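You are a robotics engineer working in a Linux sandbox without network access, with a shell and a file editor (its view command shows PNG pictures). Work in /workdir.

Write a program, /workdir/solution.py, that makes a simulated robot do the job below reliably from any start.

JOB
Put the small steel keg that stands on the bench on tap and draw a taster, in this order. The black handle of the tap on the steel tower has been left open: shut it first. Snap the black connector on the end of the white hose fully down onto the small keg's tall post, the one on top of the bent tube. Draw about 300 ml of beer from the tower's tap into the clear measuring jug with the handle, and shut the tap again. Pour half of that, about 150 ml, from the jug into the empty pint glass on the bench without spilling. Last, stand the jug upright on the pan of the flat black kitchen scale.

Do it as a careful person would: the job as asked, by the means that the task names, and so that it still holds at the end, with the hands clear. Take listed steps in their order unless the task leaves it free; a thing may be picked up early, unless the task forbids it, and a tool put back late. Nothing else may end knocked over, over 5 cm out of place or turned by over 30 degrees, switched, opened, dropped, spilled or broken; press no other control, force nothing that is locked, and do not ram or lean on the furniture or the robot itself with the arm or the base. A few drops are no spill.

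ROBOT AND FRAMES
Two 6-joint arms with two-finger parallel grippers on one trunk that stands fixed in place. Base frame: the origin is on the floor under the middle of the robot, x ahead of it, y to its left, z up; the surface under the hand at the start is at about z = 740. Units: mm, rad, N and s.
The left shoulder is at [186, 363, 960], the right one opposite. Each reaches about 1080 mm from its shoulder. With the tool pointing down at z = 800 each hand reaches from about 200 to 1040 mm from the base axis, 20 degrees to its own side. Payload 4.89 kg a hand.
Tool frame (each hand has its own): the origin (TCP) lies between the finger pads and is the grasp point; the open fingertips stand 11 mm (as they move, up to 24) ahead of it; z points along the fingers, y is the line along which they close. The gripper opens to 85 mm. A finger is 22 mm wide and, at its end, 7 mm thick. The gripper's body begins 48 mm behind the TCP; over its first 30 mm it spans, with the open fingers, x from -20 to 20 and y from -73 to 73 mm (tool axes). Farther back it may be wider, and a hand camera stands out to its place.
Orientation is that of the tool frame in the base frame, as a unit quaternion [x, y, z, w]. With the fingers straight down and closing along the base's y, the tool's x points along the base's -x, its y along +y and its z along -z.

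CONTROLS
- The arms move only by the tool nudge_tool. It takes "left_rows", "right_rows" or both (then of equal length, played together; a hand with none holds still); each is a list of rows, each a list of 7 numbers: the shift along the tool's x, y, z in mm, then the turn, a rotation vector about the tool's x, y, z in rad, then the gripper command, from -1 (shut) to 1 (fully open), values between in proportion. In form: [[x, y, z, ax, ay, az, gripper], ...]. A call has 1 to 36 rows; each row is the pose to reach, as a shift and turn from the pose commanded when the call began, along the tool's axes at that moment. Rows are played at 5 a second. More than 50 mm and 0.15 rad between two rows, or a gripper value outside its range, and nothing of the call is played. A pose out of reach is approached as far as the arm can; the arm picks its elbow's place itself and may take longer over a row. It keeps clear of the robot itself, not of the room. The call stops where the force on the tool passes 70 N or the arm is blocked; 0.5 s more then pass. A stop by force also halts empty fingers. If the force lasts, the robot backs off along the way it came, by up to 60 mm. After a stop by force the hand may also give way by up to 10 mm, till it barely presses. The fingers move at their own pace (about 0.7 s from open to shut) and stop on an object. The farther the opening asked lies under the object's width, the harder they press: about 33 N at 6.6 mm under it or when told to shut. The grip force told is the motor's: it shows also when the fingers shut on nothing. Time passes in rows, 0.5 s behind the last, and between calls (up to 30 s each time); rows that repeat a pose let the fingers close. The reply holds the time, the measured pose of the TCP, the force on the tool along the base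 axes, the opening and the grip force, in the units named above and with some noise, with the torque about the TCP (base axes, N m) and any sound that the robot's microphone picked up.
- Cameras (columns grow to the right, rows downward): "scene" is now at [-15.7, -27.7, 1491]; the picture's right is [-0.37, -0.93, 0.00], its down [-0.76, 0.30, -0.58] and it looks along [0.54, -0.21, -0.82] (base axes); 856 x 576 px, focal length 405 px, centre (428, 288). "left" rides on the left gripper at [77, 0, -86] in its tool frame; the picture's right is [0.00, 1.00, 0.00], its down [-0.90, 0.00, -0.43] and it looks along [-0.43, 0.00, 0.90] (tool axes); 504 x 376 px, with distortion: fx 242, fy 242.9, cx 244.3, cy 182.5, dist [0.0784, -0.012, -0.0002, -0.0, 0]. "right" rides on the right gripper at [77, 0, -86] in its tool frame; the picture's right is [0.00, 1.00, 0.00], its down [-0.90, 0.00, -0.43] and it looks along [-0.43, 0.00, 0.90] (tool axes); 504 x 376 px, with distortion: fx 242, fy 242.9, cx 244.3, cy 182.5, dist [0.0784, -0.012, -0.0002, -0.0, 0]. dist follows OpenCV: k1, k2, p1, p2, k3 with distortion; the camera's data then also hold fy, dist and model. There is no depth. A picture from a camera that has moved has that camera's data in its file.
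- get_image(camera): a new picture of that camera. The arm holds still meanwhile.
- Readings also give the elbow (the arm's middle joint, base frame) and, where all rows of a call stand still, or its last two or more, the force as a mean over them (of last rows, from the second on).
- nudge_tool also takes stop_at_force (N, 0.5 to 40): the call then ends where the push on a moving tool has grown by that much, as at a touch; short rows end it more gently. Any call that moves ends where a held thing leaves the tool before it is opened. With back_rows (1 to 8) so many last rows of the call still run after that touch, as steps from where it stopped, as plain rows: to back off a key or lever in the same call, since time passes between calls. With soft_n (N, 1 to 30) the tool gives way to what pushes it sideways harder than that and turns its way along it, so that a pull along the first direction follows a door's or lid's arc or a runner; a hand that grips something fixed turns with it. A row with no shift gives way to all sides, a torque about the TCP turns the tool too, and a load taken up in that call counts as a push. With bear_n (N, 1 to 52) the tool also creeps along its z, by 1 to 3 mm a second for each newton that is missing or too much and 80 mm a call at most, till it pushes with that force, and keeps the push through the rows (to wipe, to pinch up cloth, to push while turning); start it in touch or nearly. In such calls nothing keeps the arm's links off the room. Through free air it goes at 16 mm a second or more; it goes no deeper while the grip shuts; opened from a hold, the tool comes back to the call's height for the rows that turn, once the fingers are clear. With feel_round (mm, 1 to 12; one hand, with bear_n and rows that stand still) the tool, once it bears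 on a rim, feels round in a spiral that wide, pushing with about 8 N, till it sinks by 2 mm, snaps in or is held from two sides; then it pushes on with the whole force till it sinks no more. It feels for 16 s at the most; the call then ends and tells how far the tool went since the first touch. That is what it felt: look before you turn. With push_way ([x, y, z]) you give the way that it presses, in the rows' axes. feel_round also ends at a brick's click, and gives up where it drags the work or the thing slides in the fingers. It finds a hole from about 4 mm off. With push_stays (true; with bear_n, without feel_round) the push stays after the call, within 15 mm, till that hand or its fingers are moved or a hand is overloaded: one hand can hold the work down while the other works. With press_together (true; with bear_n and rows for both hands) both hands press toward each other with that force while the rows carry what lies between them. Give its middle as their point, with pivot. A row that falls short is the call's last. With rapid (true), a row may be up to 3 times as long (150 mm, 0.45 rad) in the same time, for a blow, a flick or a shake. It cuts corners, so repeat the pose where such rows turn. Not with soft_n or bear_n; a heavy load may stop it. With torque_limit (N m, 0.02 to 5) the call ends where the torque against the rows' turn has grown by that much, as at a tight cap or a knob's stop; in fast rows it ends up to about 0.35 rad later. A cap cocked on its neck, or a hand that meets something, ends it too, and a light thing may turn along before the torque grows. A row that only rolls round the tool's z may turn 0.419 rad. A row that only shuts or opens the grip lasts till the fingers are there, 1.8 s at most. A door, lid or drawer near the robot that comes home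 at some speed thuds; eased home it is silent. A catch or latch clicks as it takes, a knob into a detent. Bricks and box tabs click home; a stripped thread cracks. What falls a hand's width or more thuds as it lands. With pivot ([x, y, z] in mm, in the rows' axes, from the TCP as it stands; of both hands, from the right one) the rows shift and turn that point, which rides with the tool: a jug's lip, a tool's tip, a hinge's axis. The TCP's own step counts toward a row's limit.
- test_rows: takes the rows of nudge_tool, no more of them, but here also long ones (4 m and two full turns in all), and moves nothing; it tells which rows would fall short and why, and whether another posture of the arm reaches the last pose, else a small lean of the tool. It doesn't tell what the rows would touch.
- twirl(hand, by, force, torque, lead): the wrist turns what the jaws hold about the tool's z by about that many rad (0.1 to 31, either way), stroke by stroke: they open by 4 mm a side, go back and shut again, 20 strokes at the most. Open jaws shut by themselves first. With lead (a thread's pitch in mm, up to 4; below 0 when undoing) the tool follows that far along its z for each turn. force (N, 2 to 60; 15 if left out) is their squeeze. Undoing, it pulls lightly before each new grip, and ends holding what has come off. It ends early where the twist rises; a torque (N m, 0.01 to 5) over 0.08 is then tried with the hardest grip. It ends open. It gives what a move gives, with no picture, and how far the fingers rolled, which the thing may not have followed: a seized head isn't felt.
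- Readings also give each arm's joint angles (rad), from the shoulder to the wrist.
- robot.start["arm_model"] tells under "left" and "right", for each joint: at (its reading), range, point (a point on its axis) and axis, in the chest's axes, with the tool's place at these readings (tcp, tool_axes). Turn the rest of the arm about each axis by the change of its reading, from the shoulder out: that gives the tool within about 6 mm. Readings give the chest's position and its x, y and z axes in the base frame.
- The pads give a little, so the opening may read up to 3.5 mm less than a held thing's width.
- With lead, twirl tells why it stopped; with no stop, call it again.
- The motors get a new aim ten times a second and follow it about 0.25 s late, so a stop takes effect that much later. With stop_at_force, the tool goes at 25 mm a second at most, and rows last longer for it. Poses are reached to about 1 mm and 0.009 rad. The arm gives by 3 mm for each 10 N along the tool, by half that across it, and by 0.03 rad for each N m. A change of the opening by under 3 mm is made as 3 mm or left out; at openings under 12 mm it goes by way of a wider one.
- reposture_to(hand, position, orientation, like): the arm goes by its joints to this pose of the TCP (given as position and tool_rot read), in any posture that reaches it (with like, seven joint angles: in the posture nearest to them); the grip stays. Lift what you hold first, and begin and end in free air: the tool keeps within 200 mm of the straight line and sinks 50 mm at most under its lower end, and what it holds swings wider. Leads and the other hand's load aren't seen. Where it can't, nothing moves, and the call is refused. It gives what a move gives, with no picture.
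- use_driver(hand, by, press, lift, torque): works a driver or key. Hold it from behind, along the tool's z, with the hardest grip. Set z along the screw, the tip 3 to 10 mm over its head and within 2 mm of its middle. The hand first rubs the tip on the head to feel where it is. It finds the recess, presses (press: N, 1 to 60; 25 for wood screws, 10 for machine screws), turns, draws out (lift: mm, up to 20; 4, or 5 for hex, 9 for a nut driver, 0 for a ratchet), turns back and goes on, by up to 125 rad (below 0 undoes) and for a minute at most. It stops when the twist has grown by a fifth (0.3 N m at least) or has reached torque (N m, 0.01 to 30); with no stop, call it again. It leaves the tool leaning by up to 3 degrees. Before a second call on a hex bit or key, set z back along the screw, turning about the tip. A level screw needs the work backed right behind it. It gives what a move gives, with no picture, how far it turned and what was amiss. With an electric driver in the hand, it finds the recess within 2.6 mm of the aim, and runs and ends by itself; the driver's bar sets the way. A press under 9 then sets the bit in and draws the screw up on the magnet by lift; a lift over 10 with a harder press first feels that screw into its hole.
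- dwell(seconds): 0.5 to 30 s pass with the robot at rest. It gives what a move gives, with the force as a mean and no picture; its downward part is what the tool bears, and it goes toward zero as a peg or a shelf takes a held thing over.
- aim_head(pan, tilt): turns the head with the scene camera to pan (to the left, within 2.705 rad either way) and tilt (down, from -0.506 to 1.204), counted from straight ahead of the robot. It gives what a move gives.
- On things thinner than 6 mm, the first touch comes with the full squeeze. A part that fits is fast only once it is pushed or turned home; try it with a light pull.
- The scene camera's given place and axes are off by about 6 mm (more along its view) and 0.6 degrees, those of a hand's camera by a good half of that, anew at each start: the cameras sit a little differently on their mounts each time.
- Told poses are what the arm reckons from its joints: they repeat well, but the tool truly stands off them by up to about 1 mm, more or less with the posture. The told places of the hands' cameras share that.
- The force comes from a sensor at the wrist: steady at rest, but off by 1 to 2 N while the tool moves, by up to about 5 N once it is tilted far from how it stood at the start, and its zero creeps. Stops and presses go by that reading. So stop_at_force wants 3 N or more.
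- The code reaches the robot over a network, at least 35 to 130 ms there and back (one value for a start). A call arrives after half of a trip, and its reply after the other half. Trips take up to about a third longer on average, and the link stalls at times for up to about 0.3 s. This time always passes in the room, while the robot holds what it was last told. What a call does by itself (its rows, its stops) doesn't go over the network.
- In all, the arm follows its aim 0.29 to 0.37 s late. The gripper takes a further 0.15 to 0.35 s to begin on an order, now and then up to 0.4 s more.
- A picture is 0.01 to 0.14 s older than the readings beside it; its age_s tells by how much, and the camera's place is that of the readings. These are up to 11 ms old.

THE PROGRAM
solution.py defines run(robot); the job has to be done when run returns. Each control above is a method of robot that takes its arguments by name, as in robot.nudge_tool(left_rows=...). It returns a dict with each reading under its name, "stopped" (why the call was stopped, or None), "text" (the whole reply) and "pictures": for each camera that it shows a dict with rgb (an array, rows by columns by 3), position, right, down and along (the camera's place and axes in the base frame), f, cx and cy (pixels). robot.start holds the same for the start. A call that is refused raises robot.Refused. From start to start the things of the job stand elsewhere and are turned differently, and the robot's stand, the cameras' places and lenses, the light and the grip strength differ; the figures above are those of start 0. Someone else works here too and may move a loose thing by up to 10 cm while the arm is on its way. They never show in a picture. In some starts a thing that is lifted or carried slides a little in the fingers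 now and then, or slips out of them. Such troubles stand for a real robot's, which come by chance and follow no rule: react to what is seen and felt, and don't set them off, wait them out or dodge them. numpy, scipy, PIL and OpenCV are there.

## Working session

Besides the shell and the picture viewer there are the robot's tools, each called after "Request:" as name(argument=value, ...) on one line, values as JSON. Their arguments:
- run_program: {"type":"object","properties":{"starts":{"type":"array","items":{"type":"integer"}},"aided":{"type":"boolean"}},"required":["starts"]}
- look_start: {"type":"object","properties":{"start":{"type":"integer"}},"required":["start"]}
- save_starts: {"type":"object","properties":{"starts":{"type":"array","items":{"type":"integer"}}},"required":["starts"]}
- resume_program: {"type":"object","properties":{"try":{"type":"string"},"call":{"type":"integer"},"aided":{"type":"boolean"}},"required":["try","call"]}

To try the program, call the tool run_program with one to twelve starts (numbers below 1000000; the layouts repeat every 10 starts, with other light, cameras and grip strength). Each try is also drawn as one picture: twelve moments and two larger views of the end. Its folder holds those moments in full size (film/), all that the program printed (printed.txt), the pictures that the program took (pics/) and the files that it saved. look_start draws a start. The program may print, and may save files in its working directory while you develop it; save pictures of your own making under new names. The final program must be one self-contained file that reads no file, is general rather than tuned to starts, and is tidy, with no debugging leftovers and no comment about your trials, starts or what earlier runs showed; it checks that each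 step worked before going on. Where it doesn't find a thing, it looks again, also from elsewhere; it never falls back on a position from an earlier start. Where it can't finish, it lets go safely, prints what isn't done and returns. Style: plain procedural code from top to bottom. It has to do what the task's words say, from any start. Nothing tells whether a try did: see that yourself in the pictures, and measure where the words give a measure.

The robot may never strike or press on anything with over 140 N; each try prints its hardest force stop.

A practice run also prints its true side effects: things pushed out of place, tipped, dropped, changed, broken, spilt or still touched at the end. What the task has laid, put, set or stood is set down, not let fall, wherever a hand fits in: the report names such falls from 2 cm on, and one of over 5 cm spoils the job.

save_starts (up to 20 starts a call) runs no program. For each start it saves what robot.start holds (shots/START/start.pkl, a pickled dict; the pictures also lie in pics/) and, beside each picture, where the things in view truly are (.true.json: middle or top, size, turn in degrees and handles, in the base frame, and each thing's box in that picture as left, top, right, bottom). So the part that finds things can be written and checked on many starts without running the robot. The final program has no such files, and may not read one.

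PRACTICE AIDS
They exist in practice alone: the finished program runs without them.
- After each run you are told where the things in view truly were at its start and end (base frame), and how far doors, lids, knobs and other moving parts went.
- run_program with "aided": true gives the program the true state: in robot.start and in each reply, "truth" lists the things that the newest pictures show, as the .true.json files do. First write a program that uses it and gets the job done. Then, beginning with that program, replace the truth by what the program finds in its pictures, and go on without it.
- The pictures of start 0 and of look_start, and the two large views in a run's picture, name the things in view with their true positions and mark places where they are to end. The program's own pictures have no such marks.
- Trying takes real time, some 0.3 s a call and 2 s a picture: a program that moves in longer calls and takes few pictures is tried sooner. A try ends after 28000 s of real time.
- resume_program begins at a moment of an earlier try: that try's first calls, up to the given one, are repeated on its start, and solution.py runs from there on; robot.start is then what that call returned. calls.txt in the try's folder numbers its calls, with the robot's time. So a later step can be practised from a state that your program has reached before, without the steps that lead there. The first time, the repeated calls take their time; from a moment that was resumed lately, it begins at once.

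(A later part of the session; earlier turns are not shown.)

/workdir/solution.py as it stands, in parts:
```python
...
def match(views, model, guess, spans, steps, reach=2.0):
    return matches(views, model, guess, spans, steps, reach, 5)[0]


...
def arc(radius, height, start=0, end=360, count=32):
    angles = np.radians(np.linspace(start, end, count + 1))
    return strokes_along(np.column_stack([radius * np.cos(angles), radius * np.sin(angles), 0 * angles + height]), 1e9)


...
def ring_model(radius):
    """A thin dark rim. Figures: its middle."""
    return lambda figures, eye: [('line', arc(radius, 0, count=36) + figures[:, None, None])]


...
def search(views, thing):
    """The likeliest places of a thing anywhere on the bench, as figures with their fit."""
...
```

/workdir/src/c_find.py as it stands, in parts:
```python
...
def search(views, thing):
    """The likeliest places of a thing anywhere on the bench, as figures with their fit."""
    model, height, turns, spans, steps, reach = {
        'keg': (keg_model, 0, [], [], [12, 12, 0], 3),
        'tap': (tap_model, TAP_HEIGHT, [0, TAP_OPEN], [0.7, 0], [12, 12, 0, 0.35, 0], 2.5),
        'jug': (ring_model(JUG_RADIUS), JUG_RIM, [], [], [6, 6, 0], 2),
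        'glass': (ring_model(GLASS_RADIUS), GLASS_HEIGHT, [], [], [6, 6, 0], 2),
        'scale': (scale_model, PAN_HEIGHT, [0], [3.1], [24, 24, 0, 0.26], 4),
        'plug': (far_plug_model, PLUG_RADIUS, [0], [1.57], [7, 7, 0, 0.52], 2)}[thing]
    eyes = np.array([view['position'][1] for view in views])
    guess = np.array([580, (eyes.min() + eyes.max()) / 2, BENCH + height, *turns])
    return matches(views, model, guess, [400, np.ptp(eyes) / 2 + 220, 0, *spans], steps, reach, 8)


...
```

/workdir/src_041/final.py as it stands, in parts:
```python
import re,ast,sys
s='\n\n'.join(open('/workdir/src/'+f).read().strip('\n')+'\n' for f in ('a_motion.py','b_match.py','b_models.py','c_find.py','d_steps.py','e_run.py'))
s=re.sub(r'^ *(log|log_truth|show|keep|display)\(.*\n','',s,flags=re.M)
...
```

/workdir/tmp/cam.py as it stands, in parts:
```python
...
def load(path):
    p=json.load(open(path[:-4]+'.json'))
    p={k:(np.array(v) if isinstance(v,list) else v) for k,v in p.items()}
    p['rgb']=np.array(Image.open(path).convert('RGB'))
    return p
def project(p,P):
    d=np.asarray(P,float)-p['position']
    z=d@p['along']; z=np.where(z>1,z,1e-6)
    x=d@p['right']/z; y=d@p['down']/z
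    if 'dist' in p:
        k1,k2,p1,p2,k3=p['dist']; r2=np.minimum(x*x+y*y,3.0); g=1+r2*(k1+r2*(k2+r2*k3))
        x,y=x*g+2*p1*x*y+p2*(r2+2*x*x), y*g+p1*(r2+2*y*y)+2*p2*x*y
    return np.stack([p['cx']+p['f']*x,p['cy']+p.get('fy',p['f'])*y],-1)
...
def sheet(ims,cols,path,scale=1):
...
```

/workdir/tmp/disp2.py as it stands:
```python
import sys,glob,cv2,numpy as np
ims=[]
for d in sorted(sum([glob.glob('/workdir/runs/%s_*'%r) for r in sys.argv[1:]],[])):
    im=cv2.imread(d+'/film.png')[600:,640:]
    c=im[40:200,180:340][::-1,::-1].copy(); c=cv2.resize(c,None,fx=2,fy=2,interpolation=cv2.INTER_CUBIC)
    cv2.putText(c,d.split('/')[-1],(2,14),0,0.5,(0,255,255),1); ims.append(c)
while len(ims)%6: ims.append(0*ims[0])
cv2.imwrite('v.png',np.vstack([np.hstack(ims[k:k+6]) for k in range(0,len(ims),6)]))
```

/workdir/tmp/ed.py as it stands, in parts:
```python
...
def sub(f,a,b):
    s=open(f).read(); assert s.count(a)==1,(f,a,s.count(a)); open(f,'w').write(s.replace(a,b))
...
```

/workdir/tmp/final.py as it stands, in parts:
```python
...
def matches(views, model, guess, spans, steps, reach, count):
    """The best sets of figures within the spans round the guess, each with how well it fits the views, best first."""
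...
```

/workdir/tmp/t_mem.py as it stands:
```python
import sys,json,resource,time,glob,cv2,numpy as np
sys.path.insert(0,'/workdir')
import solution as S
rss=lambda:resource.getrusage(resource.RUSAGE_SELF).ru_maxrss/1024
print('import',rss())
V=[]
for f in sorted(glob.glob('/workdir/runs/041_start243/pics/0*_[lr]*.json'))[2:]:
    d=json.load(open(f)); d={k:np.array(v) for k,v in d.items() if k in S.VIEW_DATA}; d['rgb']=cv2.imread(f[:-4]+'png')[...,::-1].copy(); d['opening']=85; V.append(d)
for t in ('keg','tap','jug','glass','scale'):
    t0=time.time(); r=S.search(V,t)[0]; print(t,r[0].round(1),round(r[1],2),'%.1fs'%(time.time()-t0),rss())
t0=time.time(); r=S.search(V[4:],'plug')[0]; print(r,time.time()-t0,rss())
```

```bash
cd /workdir/tmp; cat > e15.py <<'EOF'
from ed import *
sub('c_find.py',"""    return matches(views, model, guess, [400, np.ptp(eyes) / 2 + 220, 0, *spans], steps, reach, 8)""",
"""    return matches([dict(view) for view in views], model, guess, [400, np.ptp(eyes) / 2 + 220, 0, *spans], steps, reach, 8)""")
EOF
python3 e15.py; cd /workdir; python3 src/final.py solution.py | tail -2; python3 tmp/t_mem.py; ls runs/041_start243/pics | head -40; cat tmp/r1.txt | cut -c1-230
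```

```text
long 706 123 return matches([dict(view) for view in views], model, guess,
1609 lines
import 77.23046875
keg [609.1 -97.5 740. ] 0.39 3.0s 165.03125
tap [9.239e+02 9.910e+01 1.023e+03 0.000e+00 6.000e-01] 0.28 10.9s 241.4296875
jug [350.2 287.1 883.5] 0.24 3.6s 241.4296875
glass [254.6 650.9 889. ] -0.0 3.7s 241.4296875
scale [ 440.1 -524.4  758.     0. ] 0.37 6.9s 241.4296875
(array([ 4.73881459e+02, -3.04568376e+02,  7.52700000e+02,  1.36399505e-02]), np.float64(0.5107634911170372)) 2.817432165145874 241.4296875
000_left.json
000_left.png
000_right.json
000_right.png
000_scene.json
000_scene.png
007_left.json
007_left.png
011_left.json
011_left.png
014_left.json
014_left.png
018_left.json
018_left.png
024_right.json
024_right.png
028_right.json
028_right.png
031_right.json
031_right.png
035_right.json
035_right.png
((100, 50), (364, 512, 26), (683, 369)) [858 204]@170,s-1,q1.3>59 [560 450]@149,s1,q1.5>34 pour149/L0/25/c0 [566 436]@149,s1,q0.6>2 [340  30]@149,s1,q0.6>31 [ 458 -420]@90,s1,q-0.1>34 minroom 16 high 55/291 10s
((0, 0), (359, 225, -42), (531, 173)) [761 161]@150,s1,q-2.0>48 [420 240]@178,s1,q1.2>31 pour180/L0/24/c0 [396 173]@180,s-1,q-1.4>5 [260  40]@271,s-1,q-1.2>20 [ 358 -470]@224,s-1,q0.7>37 minroom 16 high 55/268 12s
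((0, -50), (274, 79, -46), (614, 231)) [758 100]@180,s-1,q1.5>46 [580 350]@138,s-1,q-1.3>40 pour109/L0/24/c0 [568 358]@109,s1,q0.6>5 [260  30]@109,s1,q0.0>29 [ 358 -520]@59,s1,q0.7>39 minroom 16 high 55/284 9s
((50, 0), (374, 301, -79), (589, 169)) [813 164]@140,s1,q-2.8>50 [490 340]@25,s1,q-1.3>3 [813 164]@140,s1,q-1.3>33 [490 260]@140,s1,q1.0>28 pour140/L0/25/c0 [486 256]@140,s-1,q-2.3>1 [290  40]@140,s-1,q-2.3>19 [ 408 -470]@75,s1,q0
((0, 0), (293, 508, 48), (607, 332)) [758 154]@170,s-1,q1.5>60 [500 220]@230,s-1,q-1.6>22 pour230/L0/21/c6 [520 229]@230,s-1,q-0.4>2 [260  40]@258,s-1,q-0.4>24 [ 358 -470]@224,s-1,q1.0>37 [ 300 -340]@279,s-1,q-0.6>8 [ 358 -470]@22
((0, -50), (316, 190, -156), (612, 125)) [766 117]@130,s1,q2.5>38 [480 190]@149,s1,q0.9>26 pour149/L0/24/c0 [495 193]@149,s-1,q-1.9>2 [260  30]@121,s-1,q-2.0>20 [ 358 -520]@59,s1,q0.5>40 minroom 9 high 55/251 14s
((100, 0), (368, 373, 118), (734, 164)) [866 167]@130,s1,q-0.0>44 [700 320]@100,s1,q0.8>17 pour100/L0/19/c10 [711 297]@100,s1,q-0.0>2 [340  40]@100,s1,q0.0>30 [ 458 -470]@75,s1,q0.7>37 [ 360 -140]@105,s1,q0.4>1 [ 458 -470]@75,s1,q
((0, 0), (287, 192, 56), (576, 398)) [759 158]@160,s1,q-0.4>37 [440 340]@210,s1,q1.4>28 pour210/L0/21/c6 [459 330]@210,s-1,q-1.1>2 [260  40]@238,s-1,q-1.1>25 [ 358 -470]@224,s-1,q1.4>39 minroom 16 high 55/258 6s
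((100, 0), (417, 258, -50), (605, 359)) [858 154]@170,s-1,q0.9>41 [480 380]@198,s1,q1.6>36 pour200/L0/24/c0 [478 313]@200,s-1,q-1.4>5 [340  40]@199,s-1,q-1.2>20 [ 458 -470]@75,s1,q-1.1>43 minroom 16 high 55/275 7s
((50, 0), (440, 216, -119), (707, 502)) [808 154]@170,s-1,q-0.2>29 [630 400]@258,s1,q1.6>25 pour260/L0/24/c0 [684 369]@260,s-1,q-0.3>4 [290  40]@260,s-1,q-0.2>35 [ 408 -470]@224,s-1,q0.9>36 minroom 16 high 55/259 7s
((0, -50), (330, 89, -3), (439, 227)) [759 108]@160,s1,q-1.1>41 [320 270]@188,s1,q1.5>40 pour190/L0/24/c0 [306 204]@190,s-1,q-1.3>7 [260  30]@247,s-1,q-0.9>16 [ 358 -520]@210,s-1,q1.2>42 minroom 13 high 55/271 9s
((100, 0), (411, 248, -91), (749, 174)) [869 169]@119,s-1,q0.3>50 [700 320]@100,s1,q0.6>21 pour100/L0/18/c13 [726 307]@100,s1,q-0.0>3 [340  40]@100,s1,q0.0>31 [340  40]@100,s1,q0.7>1 [ 458 -470]@75,s1,q0.7>37 minroom -5 high 55/28
((0, 0), (324, 179, 12), (498, 298)) [763 164]@140,s1,q-1.1>39 [400 380]@168,s1,q1.0>42 pour170/L0/24/c0 [365 321]@170,s1,q0.9>5 [260  40]@261,s1,q1.1>51 [ 358 -470]@224,s-1,q0.9>38 minroom 16 high 55/302 9s
```

```bash
cd /workdir/tmp; cat > t_g.py <<'EOF'
import sys,json,glob,cv2,numpy as np
sys.path.insert(0,'/workdir')
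import solution as S
from cam import sheet
np.set_printoptions(precision=2,suppress=True)
V=[]
for f in sorted(glob.glob('/workdir/runs/041_start243/pics/0*_[lr]*.json'))[2:]:
    d=json.load(open(f)); d={k:np.array(v) for k,v in d.items() if k in S.VIEW_DATA}; d['rgb']=cv2.imread(f[:-4]+'png')[...,::-1].copy(); d['opening']=85; V.append(d)
for r in S.search(V,'glass'): print(r)
print(S.match(V,S.ring_model(S.GLASS_RADIUS),[709,122,889],[20,20,0],[2,2,0],2))
ims=[]
for v in V:
    im=v['rgb'][...,::-1].copy()
    for p in S.project(v,S.arc(39.7,0,count=12)[:,0]+[709,122,889]): cv2.circle(im,tuple(map(int,p)),1,(0,0,255),-1)
    ims.append(im)
sheet(ims,4,'v.png',1)
EOF
python3 t_g.py
```

```text
(array([254.59, 650.9 , 889.  ]), np.float64(-0.0038091939428578254))
(array([227.52, 613.02, 889.  ]), np.float64(-0.008308478860611956))
(array([368.88, 646.07, 889.  ]), np.float64(-0.008739358186721802))
(array([368.41, 282.64, 889.  ]), np.float64(-0.011443574019152709))
(array([231.15, 639.91, 889.  ]), np.float64(-0.012097919851109602))
(array([322.79, 578.51, 889.  ]), np.float64(-0.01357379886839125))
(array([848.09, 631.7 , 889.  ]), np.float64(-0.039418472290039065))
(array([775.45, 621.51, 889.  ]), np.float64(-0.04233452860514323))
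(array([707.61, 119.58, 889.  ]), np.float64(-0.0003050798011796122))
```

View /workdir/tmp/v.png

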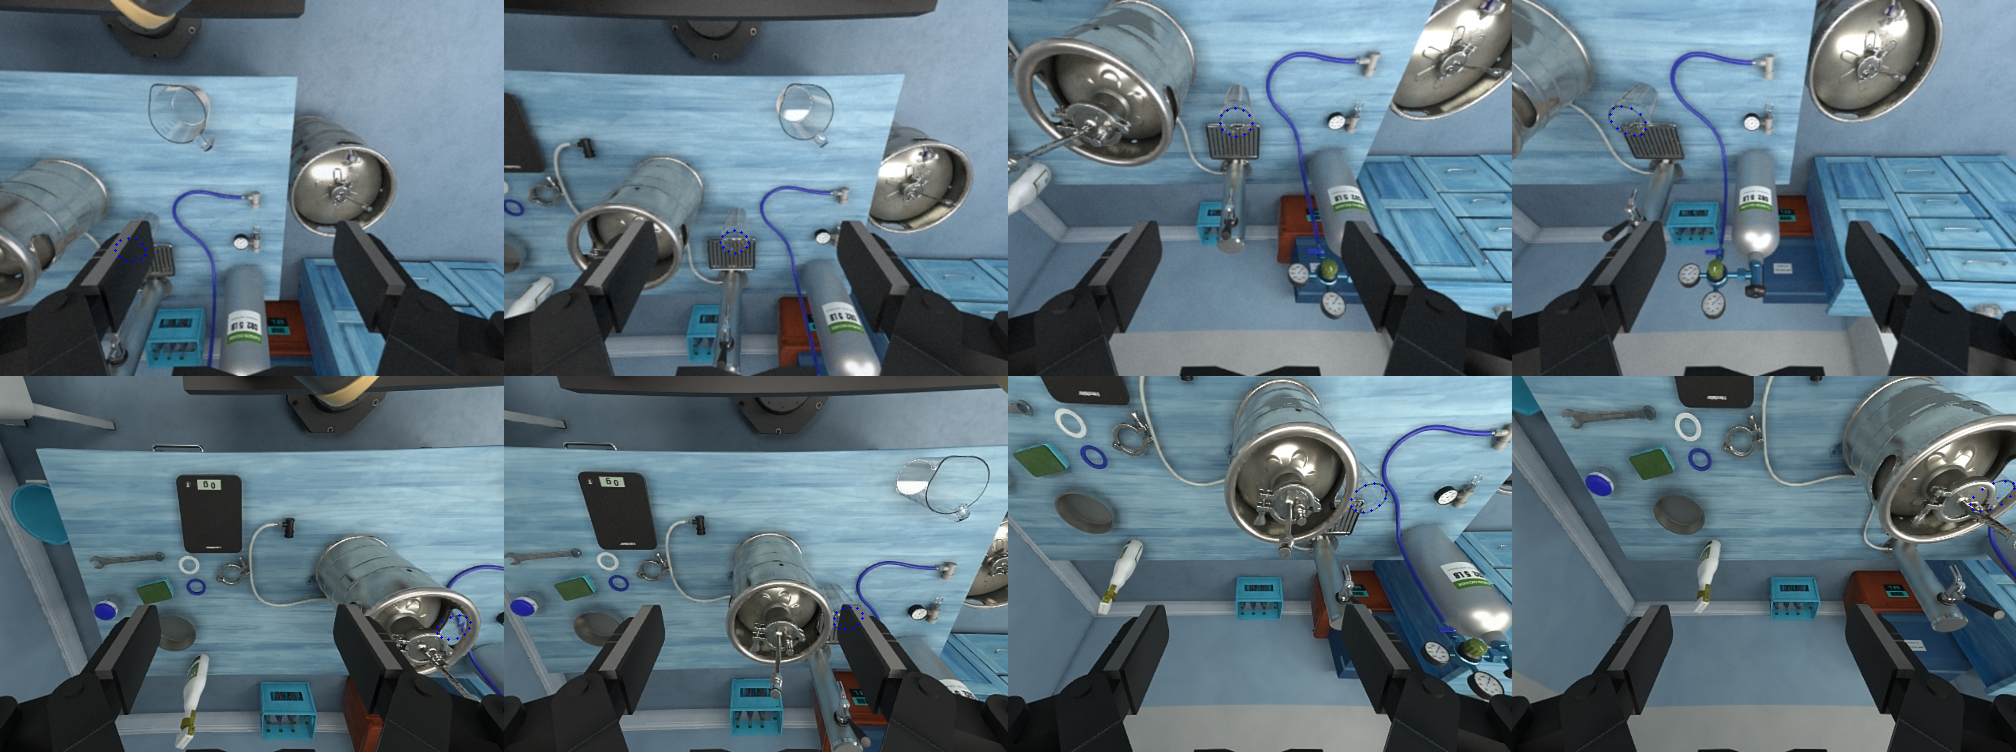

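```bash
cd /workdir/tmp; cat > e16.py <<'EOF'
from ed import *
sub('c_find.py',"""    return matches([dict(view) for view in views], model, guess, [400, np.ptp(eyes) / 2 + 220, 0, *spans], steps, reach, 8)""",
"""    spans = [400, np.ptp(eyes) / 2 + 220, 0, *spans]
    return matches([dict(view) for view in views], model, guess, spans, steps, reach, 8)""")
EOF
python3 e16.py; cd /workdir; python3 src/final.py solution.py | tail -3; sleep 100; grep -c . tmp/r1.txt; grep -E "FAIL|CRASH|IK" tmp/r1.txt; grep -o "minroom [-0-9]*" tmp/r1.txt | tr '\n' ' '; rm -rf src_042; cp -r src src_042; cp solution.py tmp/final_042.py; pgrep -fa t_rand
```

```text
unused local shift_jug {'hold'}
unused local take_jug {'hold'}
1610 lines
20
minroom 16 minroom 16 minroom 16 minroom 16 minroom 16 minroom 9 minroom 9 minroom 16 minroom 16 minroom 16 minroom 13 minroom -5 minroom 16 minroom 7 minroom 16 minroom 16 minroom 16 minroom 16 minroom 1 minroom 16 
```

Request:
run_program(starts=[308,303,300,301,302,304])

```text
start 308: the program ran to its end; ended at 463 s after 265 calls; force stops 0; side effects: none; picture: runs/042_start308/film.png
truly, at the start (base frame, mm): tap handle middle [838.0, 150.0, 1074.0], turned to 32.0 degrees (shut 0.0, open 32.0); small keg beer post middle [530.0, -70.0, 1194.0], turned to 0.0 degrees (shut 0.0, open 180.0); measuring jug middle [400.0, 184.0, 812.0], turned -90.0 degrees; pint glass middle [680.0, 378.0, 815.0], turned -13.0 degrees; kitchen scale pan top [408.0, -470.0, 758.0], turned -90.0 degrees; small keg clamp swing bolt middle [557.0, -91.0, 1057.0], turned to 0.1 degrees (shut 0.0, open 95.0); small keg clamp middle [542.0, -45.0, 1057.0], turned -98.0 degrees; small keg gas post middle [566.0, -32.0, 1081.0],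 turned to 0.0 degrees (shut 0.0, open 180.0); small keg clamp wing nut middle [588.0, -96.0, 1057.0], turned to 4.8 degrees (shut 0.0, open 2520.0); small keg clamp jaw middle [580.0, -48.0, 1057.0], turned to -0.2 degrees (shut 0.0, open 115.0); small keg cap middle [558.0, -45.0, 983.0], turned 0.0 degrees
truly, at the end (base frame, mm): tap handle middle [870.0, 150.0, 1083.0], turned to 0.0 degrees (shut 0.0, open 32.0); small keg beer post middle [530.0, -70.0, 1194.0], turned to 0.0 degrees (shut 0.0, open 180.0); measuring jug middle [397.0, -482.0, 830.0], turned -132.0 degrees; pint glass middle [680.0, 378.0, 815.0], turned -13.0 degrees; kitchen scale pan top [408.0, -470.0, 758.0], turned -90.0 degrees; black beer disconnect middle [512.0, -79.0, 1213.0], turned -159.0 degrees; black beer disconnect collar middle [529.0, -71.0, 1200.0], slid to -0.0 (shut 0.0, open 4.0)
truly, parts that move: tap handle turns from 0 (shut) to 32 (open) degrees: 32 at the start, -0 to 32 on the way, 0 at the end; small keg beer post turns from 0 (shut) to 180 (open) degrees: 0 at the start, 0 to 0 on the way, 0 at the end; small keg clamp swing bolt turns from 0 (shut) to 95 (open) degrees: 0.1 at the start, 0.1 to 0.2 on the way, 0.2 at the end; small keg gas post turns from 0 (shut) to 180 (open) degrees: 0 at the start, 0 to 0 on the way, -0 at the end; small keg clamp wing nut turns from 0 (shut) to 2520 (open) degrees: 4.8 at the start, 4.8 to 5.6 on the way, 5.6 at the end; small keg clamp jaw turns from 0 (shut) to 115 (open) degrees: -0.2 at the start, -0.2 to -0.2 on the way, -0.2 at the end; regulator knob turns from 0 (shut) to 300 (open) degrees: 0 at the start, 0 to 0 on the way, 0 at the end; bleeder pull ring slides from 0 (shut) to 5 (open) mm: -0 at the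 start, -0 to -0 on the way, -0 at the end

start 303: the program ran to its end; ended at 610 s after 332 calls; force stops 0; side effects: none; picture: runs/042_start303/film.png
truly, at the start (base frame, mm): tap handle middle [888.0, 100.0, 1074.0], turned to 32.0 degrees (shut 0.0, open 32.0); small keg beer post middle [580.0, -120.0, 1194.0], turned to 0.0 degrees (shut 0.0, open 180.0); measuring jug middle [363.0, 298.0, 812.0], turned 36.0 degrees; pint glass middle [709.0, 122.0, 815.0], turned -29.0 degrees; kitchen scale pan top [458.0, -520.0, 758.0], turned -90.0 degrees; small keg clamp middle [592.0, -95.0, 1057.0], turned -98.0 degrees; small keg clamp swing bolt middle [607.0, -141.0, 1057.0], turned to 0.1 degrees (shut 0.0, open 95.0); small keg gas post middle [616.0, -82.0, 1081.0], turned to 0.0 degrees (shut 0.0, open 180.0); small keg clamp wing nut middle [638.0, -146.0, 1057.0], turned to 4.8 degrees (shut 0.0, open 2520.0); small keg clamp jaw middle [630.0, -98.0, 1057.0], turned to -0.2 degrees (shut 0.0, open 115.0); small keg cap middle [608.0, -95.0, 983.0], turned 0.0 degrees
truly, at the end (base frame, mm): tap handle middle [920.0, 100.0, 1083.0], turned to 0.1 degrees (shut 0.0, open 32.0); small keg beer post middle [581.0, -121.0, 1194.0], turned to 0.0 degrees (shut 0.0, open 180.0); measuring jug middle [462.0, -505.0, 830.0], turned 75.0 degrees; pint glass middle [709.0, 122.0, 815.0], turned -29.0 degrees; kitchen scale pan top [458.0, -520.0, 758.0], turned -90.0 degrees; black beer disconnect middle [563.0, -131.0, 1213.0], turned -157.0 degrees; black beer disconnect collar middle [580.0, -123.0, 1200.0], slid to -0.0 (shut 0.0, open 4.0)
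truly, parts that move: tap handle turns from 0 (shut) to 32 (open) degrees: 32 at the start, -0 to 32 on the way, 0.1 at the end; small keg beer post turns from 0 (shut) to 180 (open) degrees: 0 at the start, 0 to 0 on the way, 0 at the end; small keg clamp swing bolt turns from 0 (shut) to 95 (open) degrees: 0.1 at the start, 0.1 to 0.2 on the way, 0.2 at the end; small keg gas post turns from 0 (shut) to 180 (open) degrees: 0 at the start, 0 to 0 on the way, 0 at the end; small keg clamp wing nut turns from 0 (shut) to 2520 (open) degrees: 4.8 at the start, 4.8 to 5.8 on the way, 5.8 at the end; small keg clamp jaw turns from 0 (shut) to 115 (open) degrees: -0.2 at the start, -0.2 to -0.2 on the way, -0.2 at the end; grey gas disconnect collar slides from 0 (shut) to 4 (open) mm: -0 at the start, -0 to -0 on the way, -0 at the end; bleeder pull ring slides from 0 (shut) to 5 (open) mm: -0 at the start, -0 to -0 on the way, -0 at the end

start 300: the program ran to its end; ended at 529 s after 290 calls; force stops 0; side effects: none; picture: runs/042_start300/film.png
truly, at the start (base frame, mm): tap handle middle [788.0, 150.0, 1074.0], turned to 32.0 degrees (shut 0.0, open 32.0); small keg beer post middle [480.0, -70.0, 1194.0], turned to 0.0 degrees (shut 0.0, open 180.0); measuring jug middle [270.0, 73.0, 812.0], turned -116.0 degrees; pint glass middle [571.0, 159.0, 815.0], turned 94.0 degrees; kitchen scale pan top [358.0, -470.0, 758.0], turned -90.0 degrees; small keg clamp swing bolt middle [507.0, -91.0, 1057.0], turned to 0.1 degrees (shut 0.0, open 95.0); small keg gas post middle [516.0, -31.0, 1081.0], turned to 0.0 degrees (shut 0.0, open 180.0); small keg clamp middle [492.0, -45.0, 1057.0], turned -98.0 degrees; small keg clamp wing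 nut middle [538.0, -96.0, 1057.0], turned to 4.8 degrees (shut 0.0, open 2520.0); small keg clamp jaw middle [530.0, -48.0, 1057.0], turned to -0.2 degrees (shut 0.0, open 115.0); small keg cap middle [508.0, -45.0, 983.0], turned 0.0 degrees
truly, at the end (base frame, mm): tap handle middle [820.0, 150.0, 1083.0], turned to 0.0 degrees (shut 0.0, open 32.0); small keg beer post middle [480.0, -70.0, 1194.0], turned to 0.0 degrees (shut 0.0, open 180.0); measuring jug middle [347.0, -482.0, 830.0], turned -134.0 degrees; pint glass middle [571.0, 159.0, 815.0], turned 94.0 degrees; kitchen scale pan top [358.0, -470.0, 758.0], turned -90.0 degrees; black beer disconnect middle [462.0, -79.0, 1213.0], turned -159.0 degrees; black beer disconnect collar middle [479.0, -71.0, 1200.0], slid to -0.0 (shut 0.0, open 4.0)
truly, parts that move: tap handle turns from 0 (shut) to 32 (open) degrees: 32 at the start, -0 to 32 on the way, 0 at the end; small keg beer post turns from 0 (shut) to 180 (open) degrees: 0 at the start, 0 to 0 on the way, 0 at the end; small keg clamp swing bolt turns from 0 (shut) to 95 (open) degrees: 0.1 at the start, 0.1 to 0.2 on the way, 0.2 at the end; small keg gas post turns from 0 (shut) to 180 (open) degrees: 0 at the start, 0 to 0 on the way, 0 at the end; small keg clamp wing nut turns from 0 (shut) to 2520 (open) degrees: 4.8 at the start, 4.8 to 5.7 on the way, 5.7 at the end; small keg clamp jaw turns from 0 (shut) to 115 (open) degrees: -0.2 at the start, -0.2 to -0.2 on the way, -0.2 at the end; regulator knob turns from 0 (shut) to 300 (open) degrees: 0 at the start, 0 to 0 on the way, 0 at the end; gas bottle valve turns from 0 (shut) to 270 (open) degrees: 0 at the start, 0 to 0 on the way, 0 at the end

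start 301: the program ran to its end; ended at 498 s after 279 calls; force stops 0; side effects: none; picture: runs/042_start301/film.png
truly, at the start (base frame, mm): tap handle middle [788.0, 150.0, 1074.0], turned to 32.0 degrees (shut 0.0, open 32.0); small keg beer post middle [480.0, -70.0, 1194.0], turned to 0.0 degrees (shut 0.0, open 180.0); measuring jug middle [295.0, 171.0, 812.0], turned -3.0 degrees; pint glass middle [437.0, 501.0, 815.0], turned -180.0 degrees; kitchen scale pan top [358.0, -470.0, 758.0], turned -90.0 degrees; small keg gas post middle [516.0, -31.0, 1081.0], turned to 0.0 degrees (shut 0.0, open 180.0); small keg clamp swing bolt middle [507.0, -91.0, 1057.0], turned to 0.1 degrees (shut 0.0, open 95.0); small keg clamp middle [492.0, -45.0, 1057.0], turned -98.0 degrees; small keg clamp wing nut middle [538.0, -96.0, 1057.0], turned to 4.8 degrees (shut 0.0, open 2520.0); small keg clamp jaw middle [530.0, -48.0, 1057.0], turned to -0.2 degrees (shut 0.0, open 115.0); small keg cap middle [508.0, -45.0, 983.0], turned 0.0 degrees
truly, at the end (base frame, mm): tap handle middle [820.0, 150.0, 1083.0], turned to 0.0 degrees (shut 0.0, open 32.0); small keg beer post middle [480.0, -70.0, 1194.0], turned to 0.0 degrees (shut 0.0, open 180.0); measuring jug middle [346.0, -485.0, 830.0], turned -133.0 degrees; pint glass middle [437.0, 501.0, 815.0], turned -180.0 degrees; kitchen scale pan top [358.0, -470.0, 758.0], turned -90.0 degrees; black beer disconnect middle [463.0, -81.0, 1213.0], turned -153.0 degrees; black beer disconnect collar middle [479.0, -71.0, 1200.0], slid to -0.0 (shut 0.0, open 4.0)
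truly, parts that move: tap handle turns from 0 (shut) to 32 (open) degrees: 32 at the start, 0 to 32 on the way, 0 at the end; small keg beer post turns from 0 (shut) to 180 (open) degrees: 0 at the start, 0 to 0 on the way, 0 at the end; small keg gas post turns from 0 (shut) to 180 (open) degrees: 0 at the start, 0 to 0 on the way, 0 at the end; small keg clamp swing bolt turns from 0 (shut) to 95 (open) degrees: 0.1 at the start, 0.1 to 0.2 on the way, 0.2 at the end; small keg clamp wing nut turns from 0 (shut) to 2520 (open) degrees: 4.8 at the start, 4.8 to 5.3 on the way, 5.3 at the end; small keg clamp jaw turns from 0 (shut) to 115 (open) degrees: -0.2 at the start, -0.2 to -0.2 on the way, -0.2 at the end; regulator knob turns from 0 (shut) to 300 (open) degrees: 0 at the start, 0 to 0 on the way, 0 at the end; gas bottle valve turns from 0 (shut) to 270 (open) degrees: 0 at the start, 0 to 0 on the way, 0 at the end

start 302: the program ran to its end; ended at 498 s after 278 calls; force stops 0; side effects: none; picture: runs/042_start302/film.png
truly, at the start (base frame, mm): tap handle middle [788.0, 150.0, 1074.0], turned to 32.0 degrees (shut 0.0, open 32.0); small keg beer post middle [480.0, -70.0, 1194.0], turned to 0.0 degrees (shut 0.0, open 180.0); measuring jug middle [391.0, 264.0, 812.0], turned 172.0 degrees; pint glass middle [623.0, 167.0, 815.0], turned -92.0 degrees; kitchen scale pan top [358.0, -470.0, 758.0], turned -90.0 degrees; small keg gas post middle [516.0, -31.0, 1081.0], turned to 0.0 degrees (shut 0.0, open 180.0); small keg clamp swing bolt middle [507.0, -91.0, 1057.0], turned to 0.1 degrees (shut 0.0, open 95.0); small keg clamp middle [492.0, -45.0, 1057.0], turned -98.0 degrees; small keg clamp wing nut middle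 [538.0, -96.0, 1057.0], turned to 4.8 degrees (shut 0.0, open 2520.0); small keg clamp jaw middle [530.0, -48.0, 1057.0], turned to -0.2 degrees (shut 0.0, open 115.0); small keg cap middle [508.0, -45.0, 983.0], turned 0.0 degrees
truly, at the end (base frame, mm): tap handle middle [820.0, 150.0, 1083.0], turned to 0.0 degrees (shut 0.0, open 32.0); small keg beer post middle [480.0, -70.0, 1194.0], turned to 0.0 degrees (shut 0.0, open 180.0); measuring jug middle [359.0, -458.0, 830.0], turned 75.0 degrees; pint glass middle [623.0, 167.0, 815.0], turned -92.0 degrees; kitchen scale pan top [358.0, -470.0, 758.0], turned -90.0 degrees; black beer disconnect middle [463.0, -81.0, 1213.0], turned -150.0 degrees; black beer disconnect collar middle [479.0, -71.0, 1200.0], slid to -0.0 (shut 0.0, open 4.0)
truly, parts that move: tap handle turns from 0 (shut) to 32 (open) degrees: 32 at the start, 0 to 32 on the way, 0 at the end; small keg beer post turns from 0 (shut) to 180 (open) degrees: 0 at the start, 0 to 0 on the way, 0 at the end; small keg gas post turns from 0 (shut) to 180 (open) degrees: 0 at the start, 0 to 0 on the way, 0 at the end; small keg clamp swing bolt turns from 0 (shut) to 95 (open) degrees: 0.1 at the start, 0.1 to 0.2 on the way, 0.2 at the end; small keg clamp wing nut turns from 0 (shut) to 2520 (open) degrees: 4.8 at the start, 4.8 to 5.5 on the way, 5.5 at the end; small keg clamp jaw turns from 0 (shut) to 115 (open) degrees: -0.2 at the start, -0.2 to -0.2 on the way, -0.2 at the end; regulator knob turns from 0 (shut) to 300 (open) degrees: 0 at the start, 0 to 0 on the way, 0 at the end; gas bottle valve turns from 0 (shut) to 270 (open) degrees: 0 at the start, 0 to 0 on the way, 0 at the end

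start 304: the program ran to its end; ended at 502 s after 279 calls; force stops 0; side effects: none; picture: runs/042_start304/film.png
truly, at the start (base frame, mm): tap handle middle [788.0, 200.0, 1074.0], turned to 32.0 degrees (shut 0.0, open 32.0); small keg beer post middle [480.0, -20.0, 1194.0], turned to 0.0 degrees (shut 0.0, open 180.0); measuring jug middle [319.0, 506.0, 812.0], turned -82.0 degrees; pint glass middle [468.0, 266.0, 815.0], turned 82.0 degrees; kitchen scale pan top [358.0, -420.0, 758.0], turned -90.0 degrees; small keg gas post middle [516.0, 19.0, 1081.0], turned to 0.0 degrees (shut 0.0, open 180.0); small keg clamp swing bolt middle [507.0, -41.0, 1057.0], turned to 0.1 degrees (shut 0.0, open 95.0); small keg clamp middle [492.0, 5.0, 1057.0], turned -98.0 degrees; small keg clamp wing nut middle [538.0, -46.0, 1057.0], turned to 4.8 degrees (shut 0.0, open 2520.0); small keg clamp jaw middle [530.0, 2.0, 1057.0], turned to -0.2 degrees (shut 0.0, open 115.0); small keg cap middle [508.0, 5.0, 983.0], turned 0.0 degrees
truly, at the end (base frame, mm): tap handle middle [820.0, 200.0, 1083.0], turned to 0.0 degrees (shut 0.0, open 32.0); small keg beer post middle [480.0, -20.0, 1194.0], turned to 0.0 degrees (shut 0.0, open 180.0); measuring jug middle [350.0, -433.0, 830.0], turned -119.0 degrees; pint glass middle [468.0, 266.0, 815.0], turned 82.0 degrees; kitchen scale pan top [358.0, -420.0, 758.0], turned -90.0 degrees; black beer disconnect middle [463.0, -31.0, 1213.0], turned -149.0 degrees
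truly, parts that move: tap handle turns from 0 (shut) to 32 (open) degrees: 32 at the start, -0 to 32 on the way, 0 at the end; small keg beer post turns from 0 (shut) to 180 (open) degrees: 0 at the start, 0 to 0 on the way, 0 at the end; small keg gas post turns from 0 (shut) to 180 (open) degrees: 0 at the start, 0 to 0 on the way, 0 at the end; small keg clamp swing bolt turns from 0 (shut) to 95 (open) degrees: 0.1 at the start, 0.1 to 0.2 on the way, 0.2 at the end; small keg clamp wing nut turns from 0 (shut) to 2520 (open) degrees: 4.8 at the start, 4.8 to 5.5 on the way, 5.5 at the end; small keg clamp jaw turns from 0 (shut) to 115 (open) degrees: -0.2 at the start, -0.2 to -0.2 on the way, -0.2 at the end; regulator knob turns from 0 (shut) to 300 (open) degrees: 0 at the start, 0 to 0 on the way, 0 at the end; gas bottle valve turns from 0 (shut) to 270 (open) degrees: 0 at the start, 0 to 0 on the way, 0 at the end
```

```bash
cd /workdir/tmp; cat ../runs/042_*/printed.txt; python3 disp2.py 042
```

```text
(no output)
```

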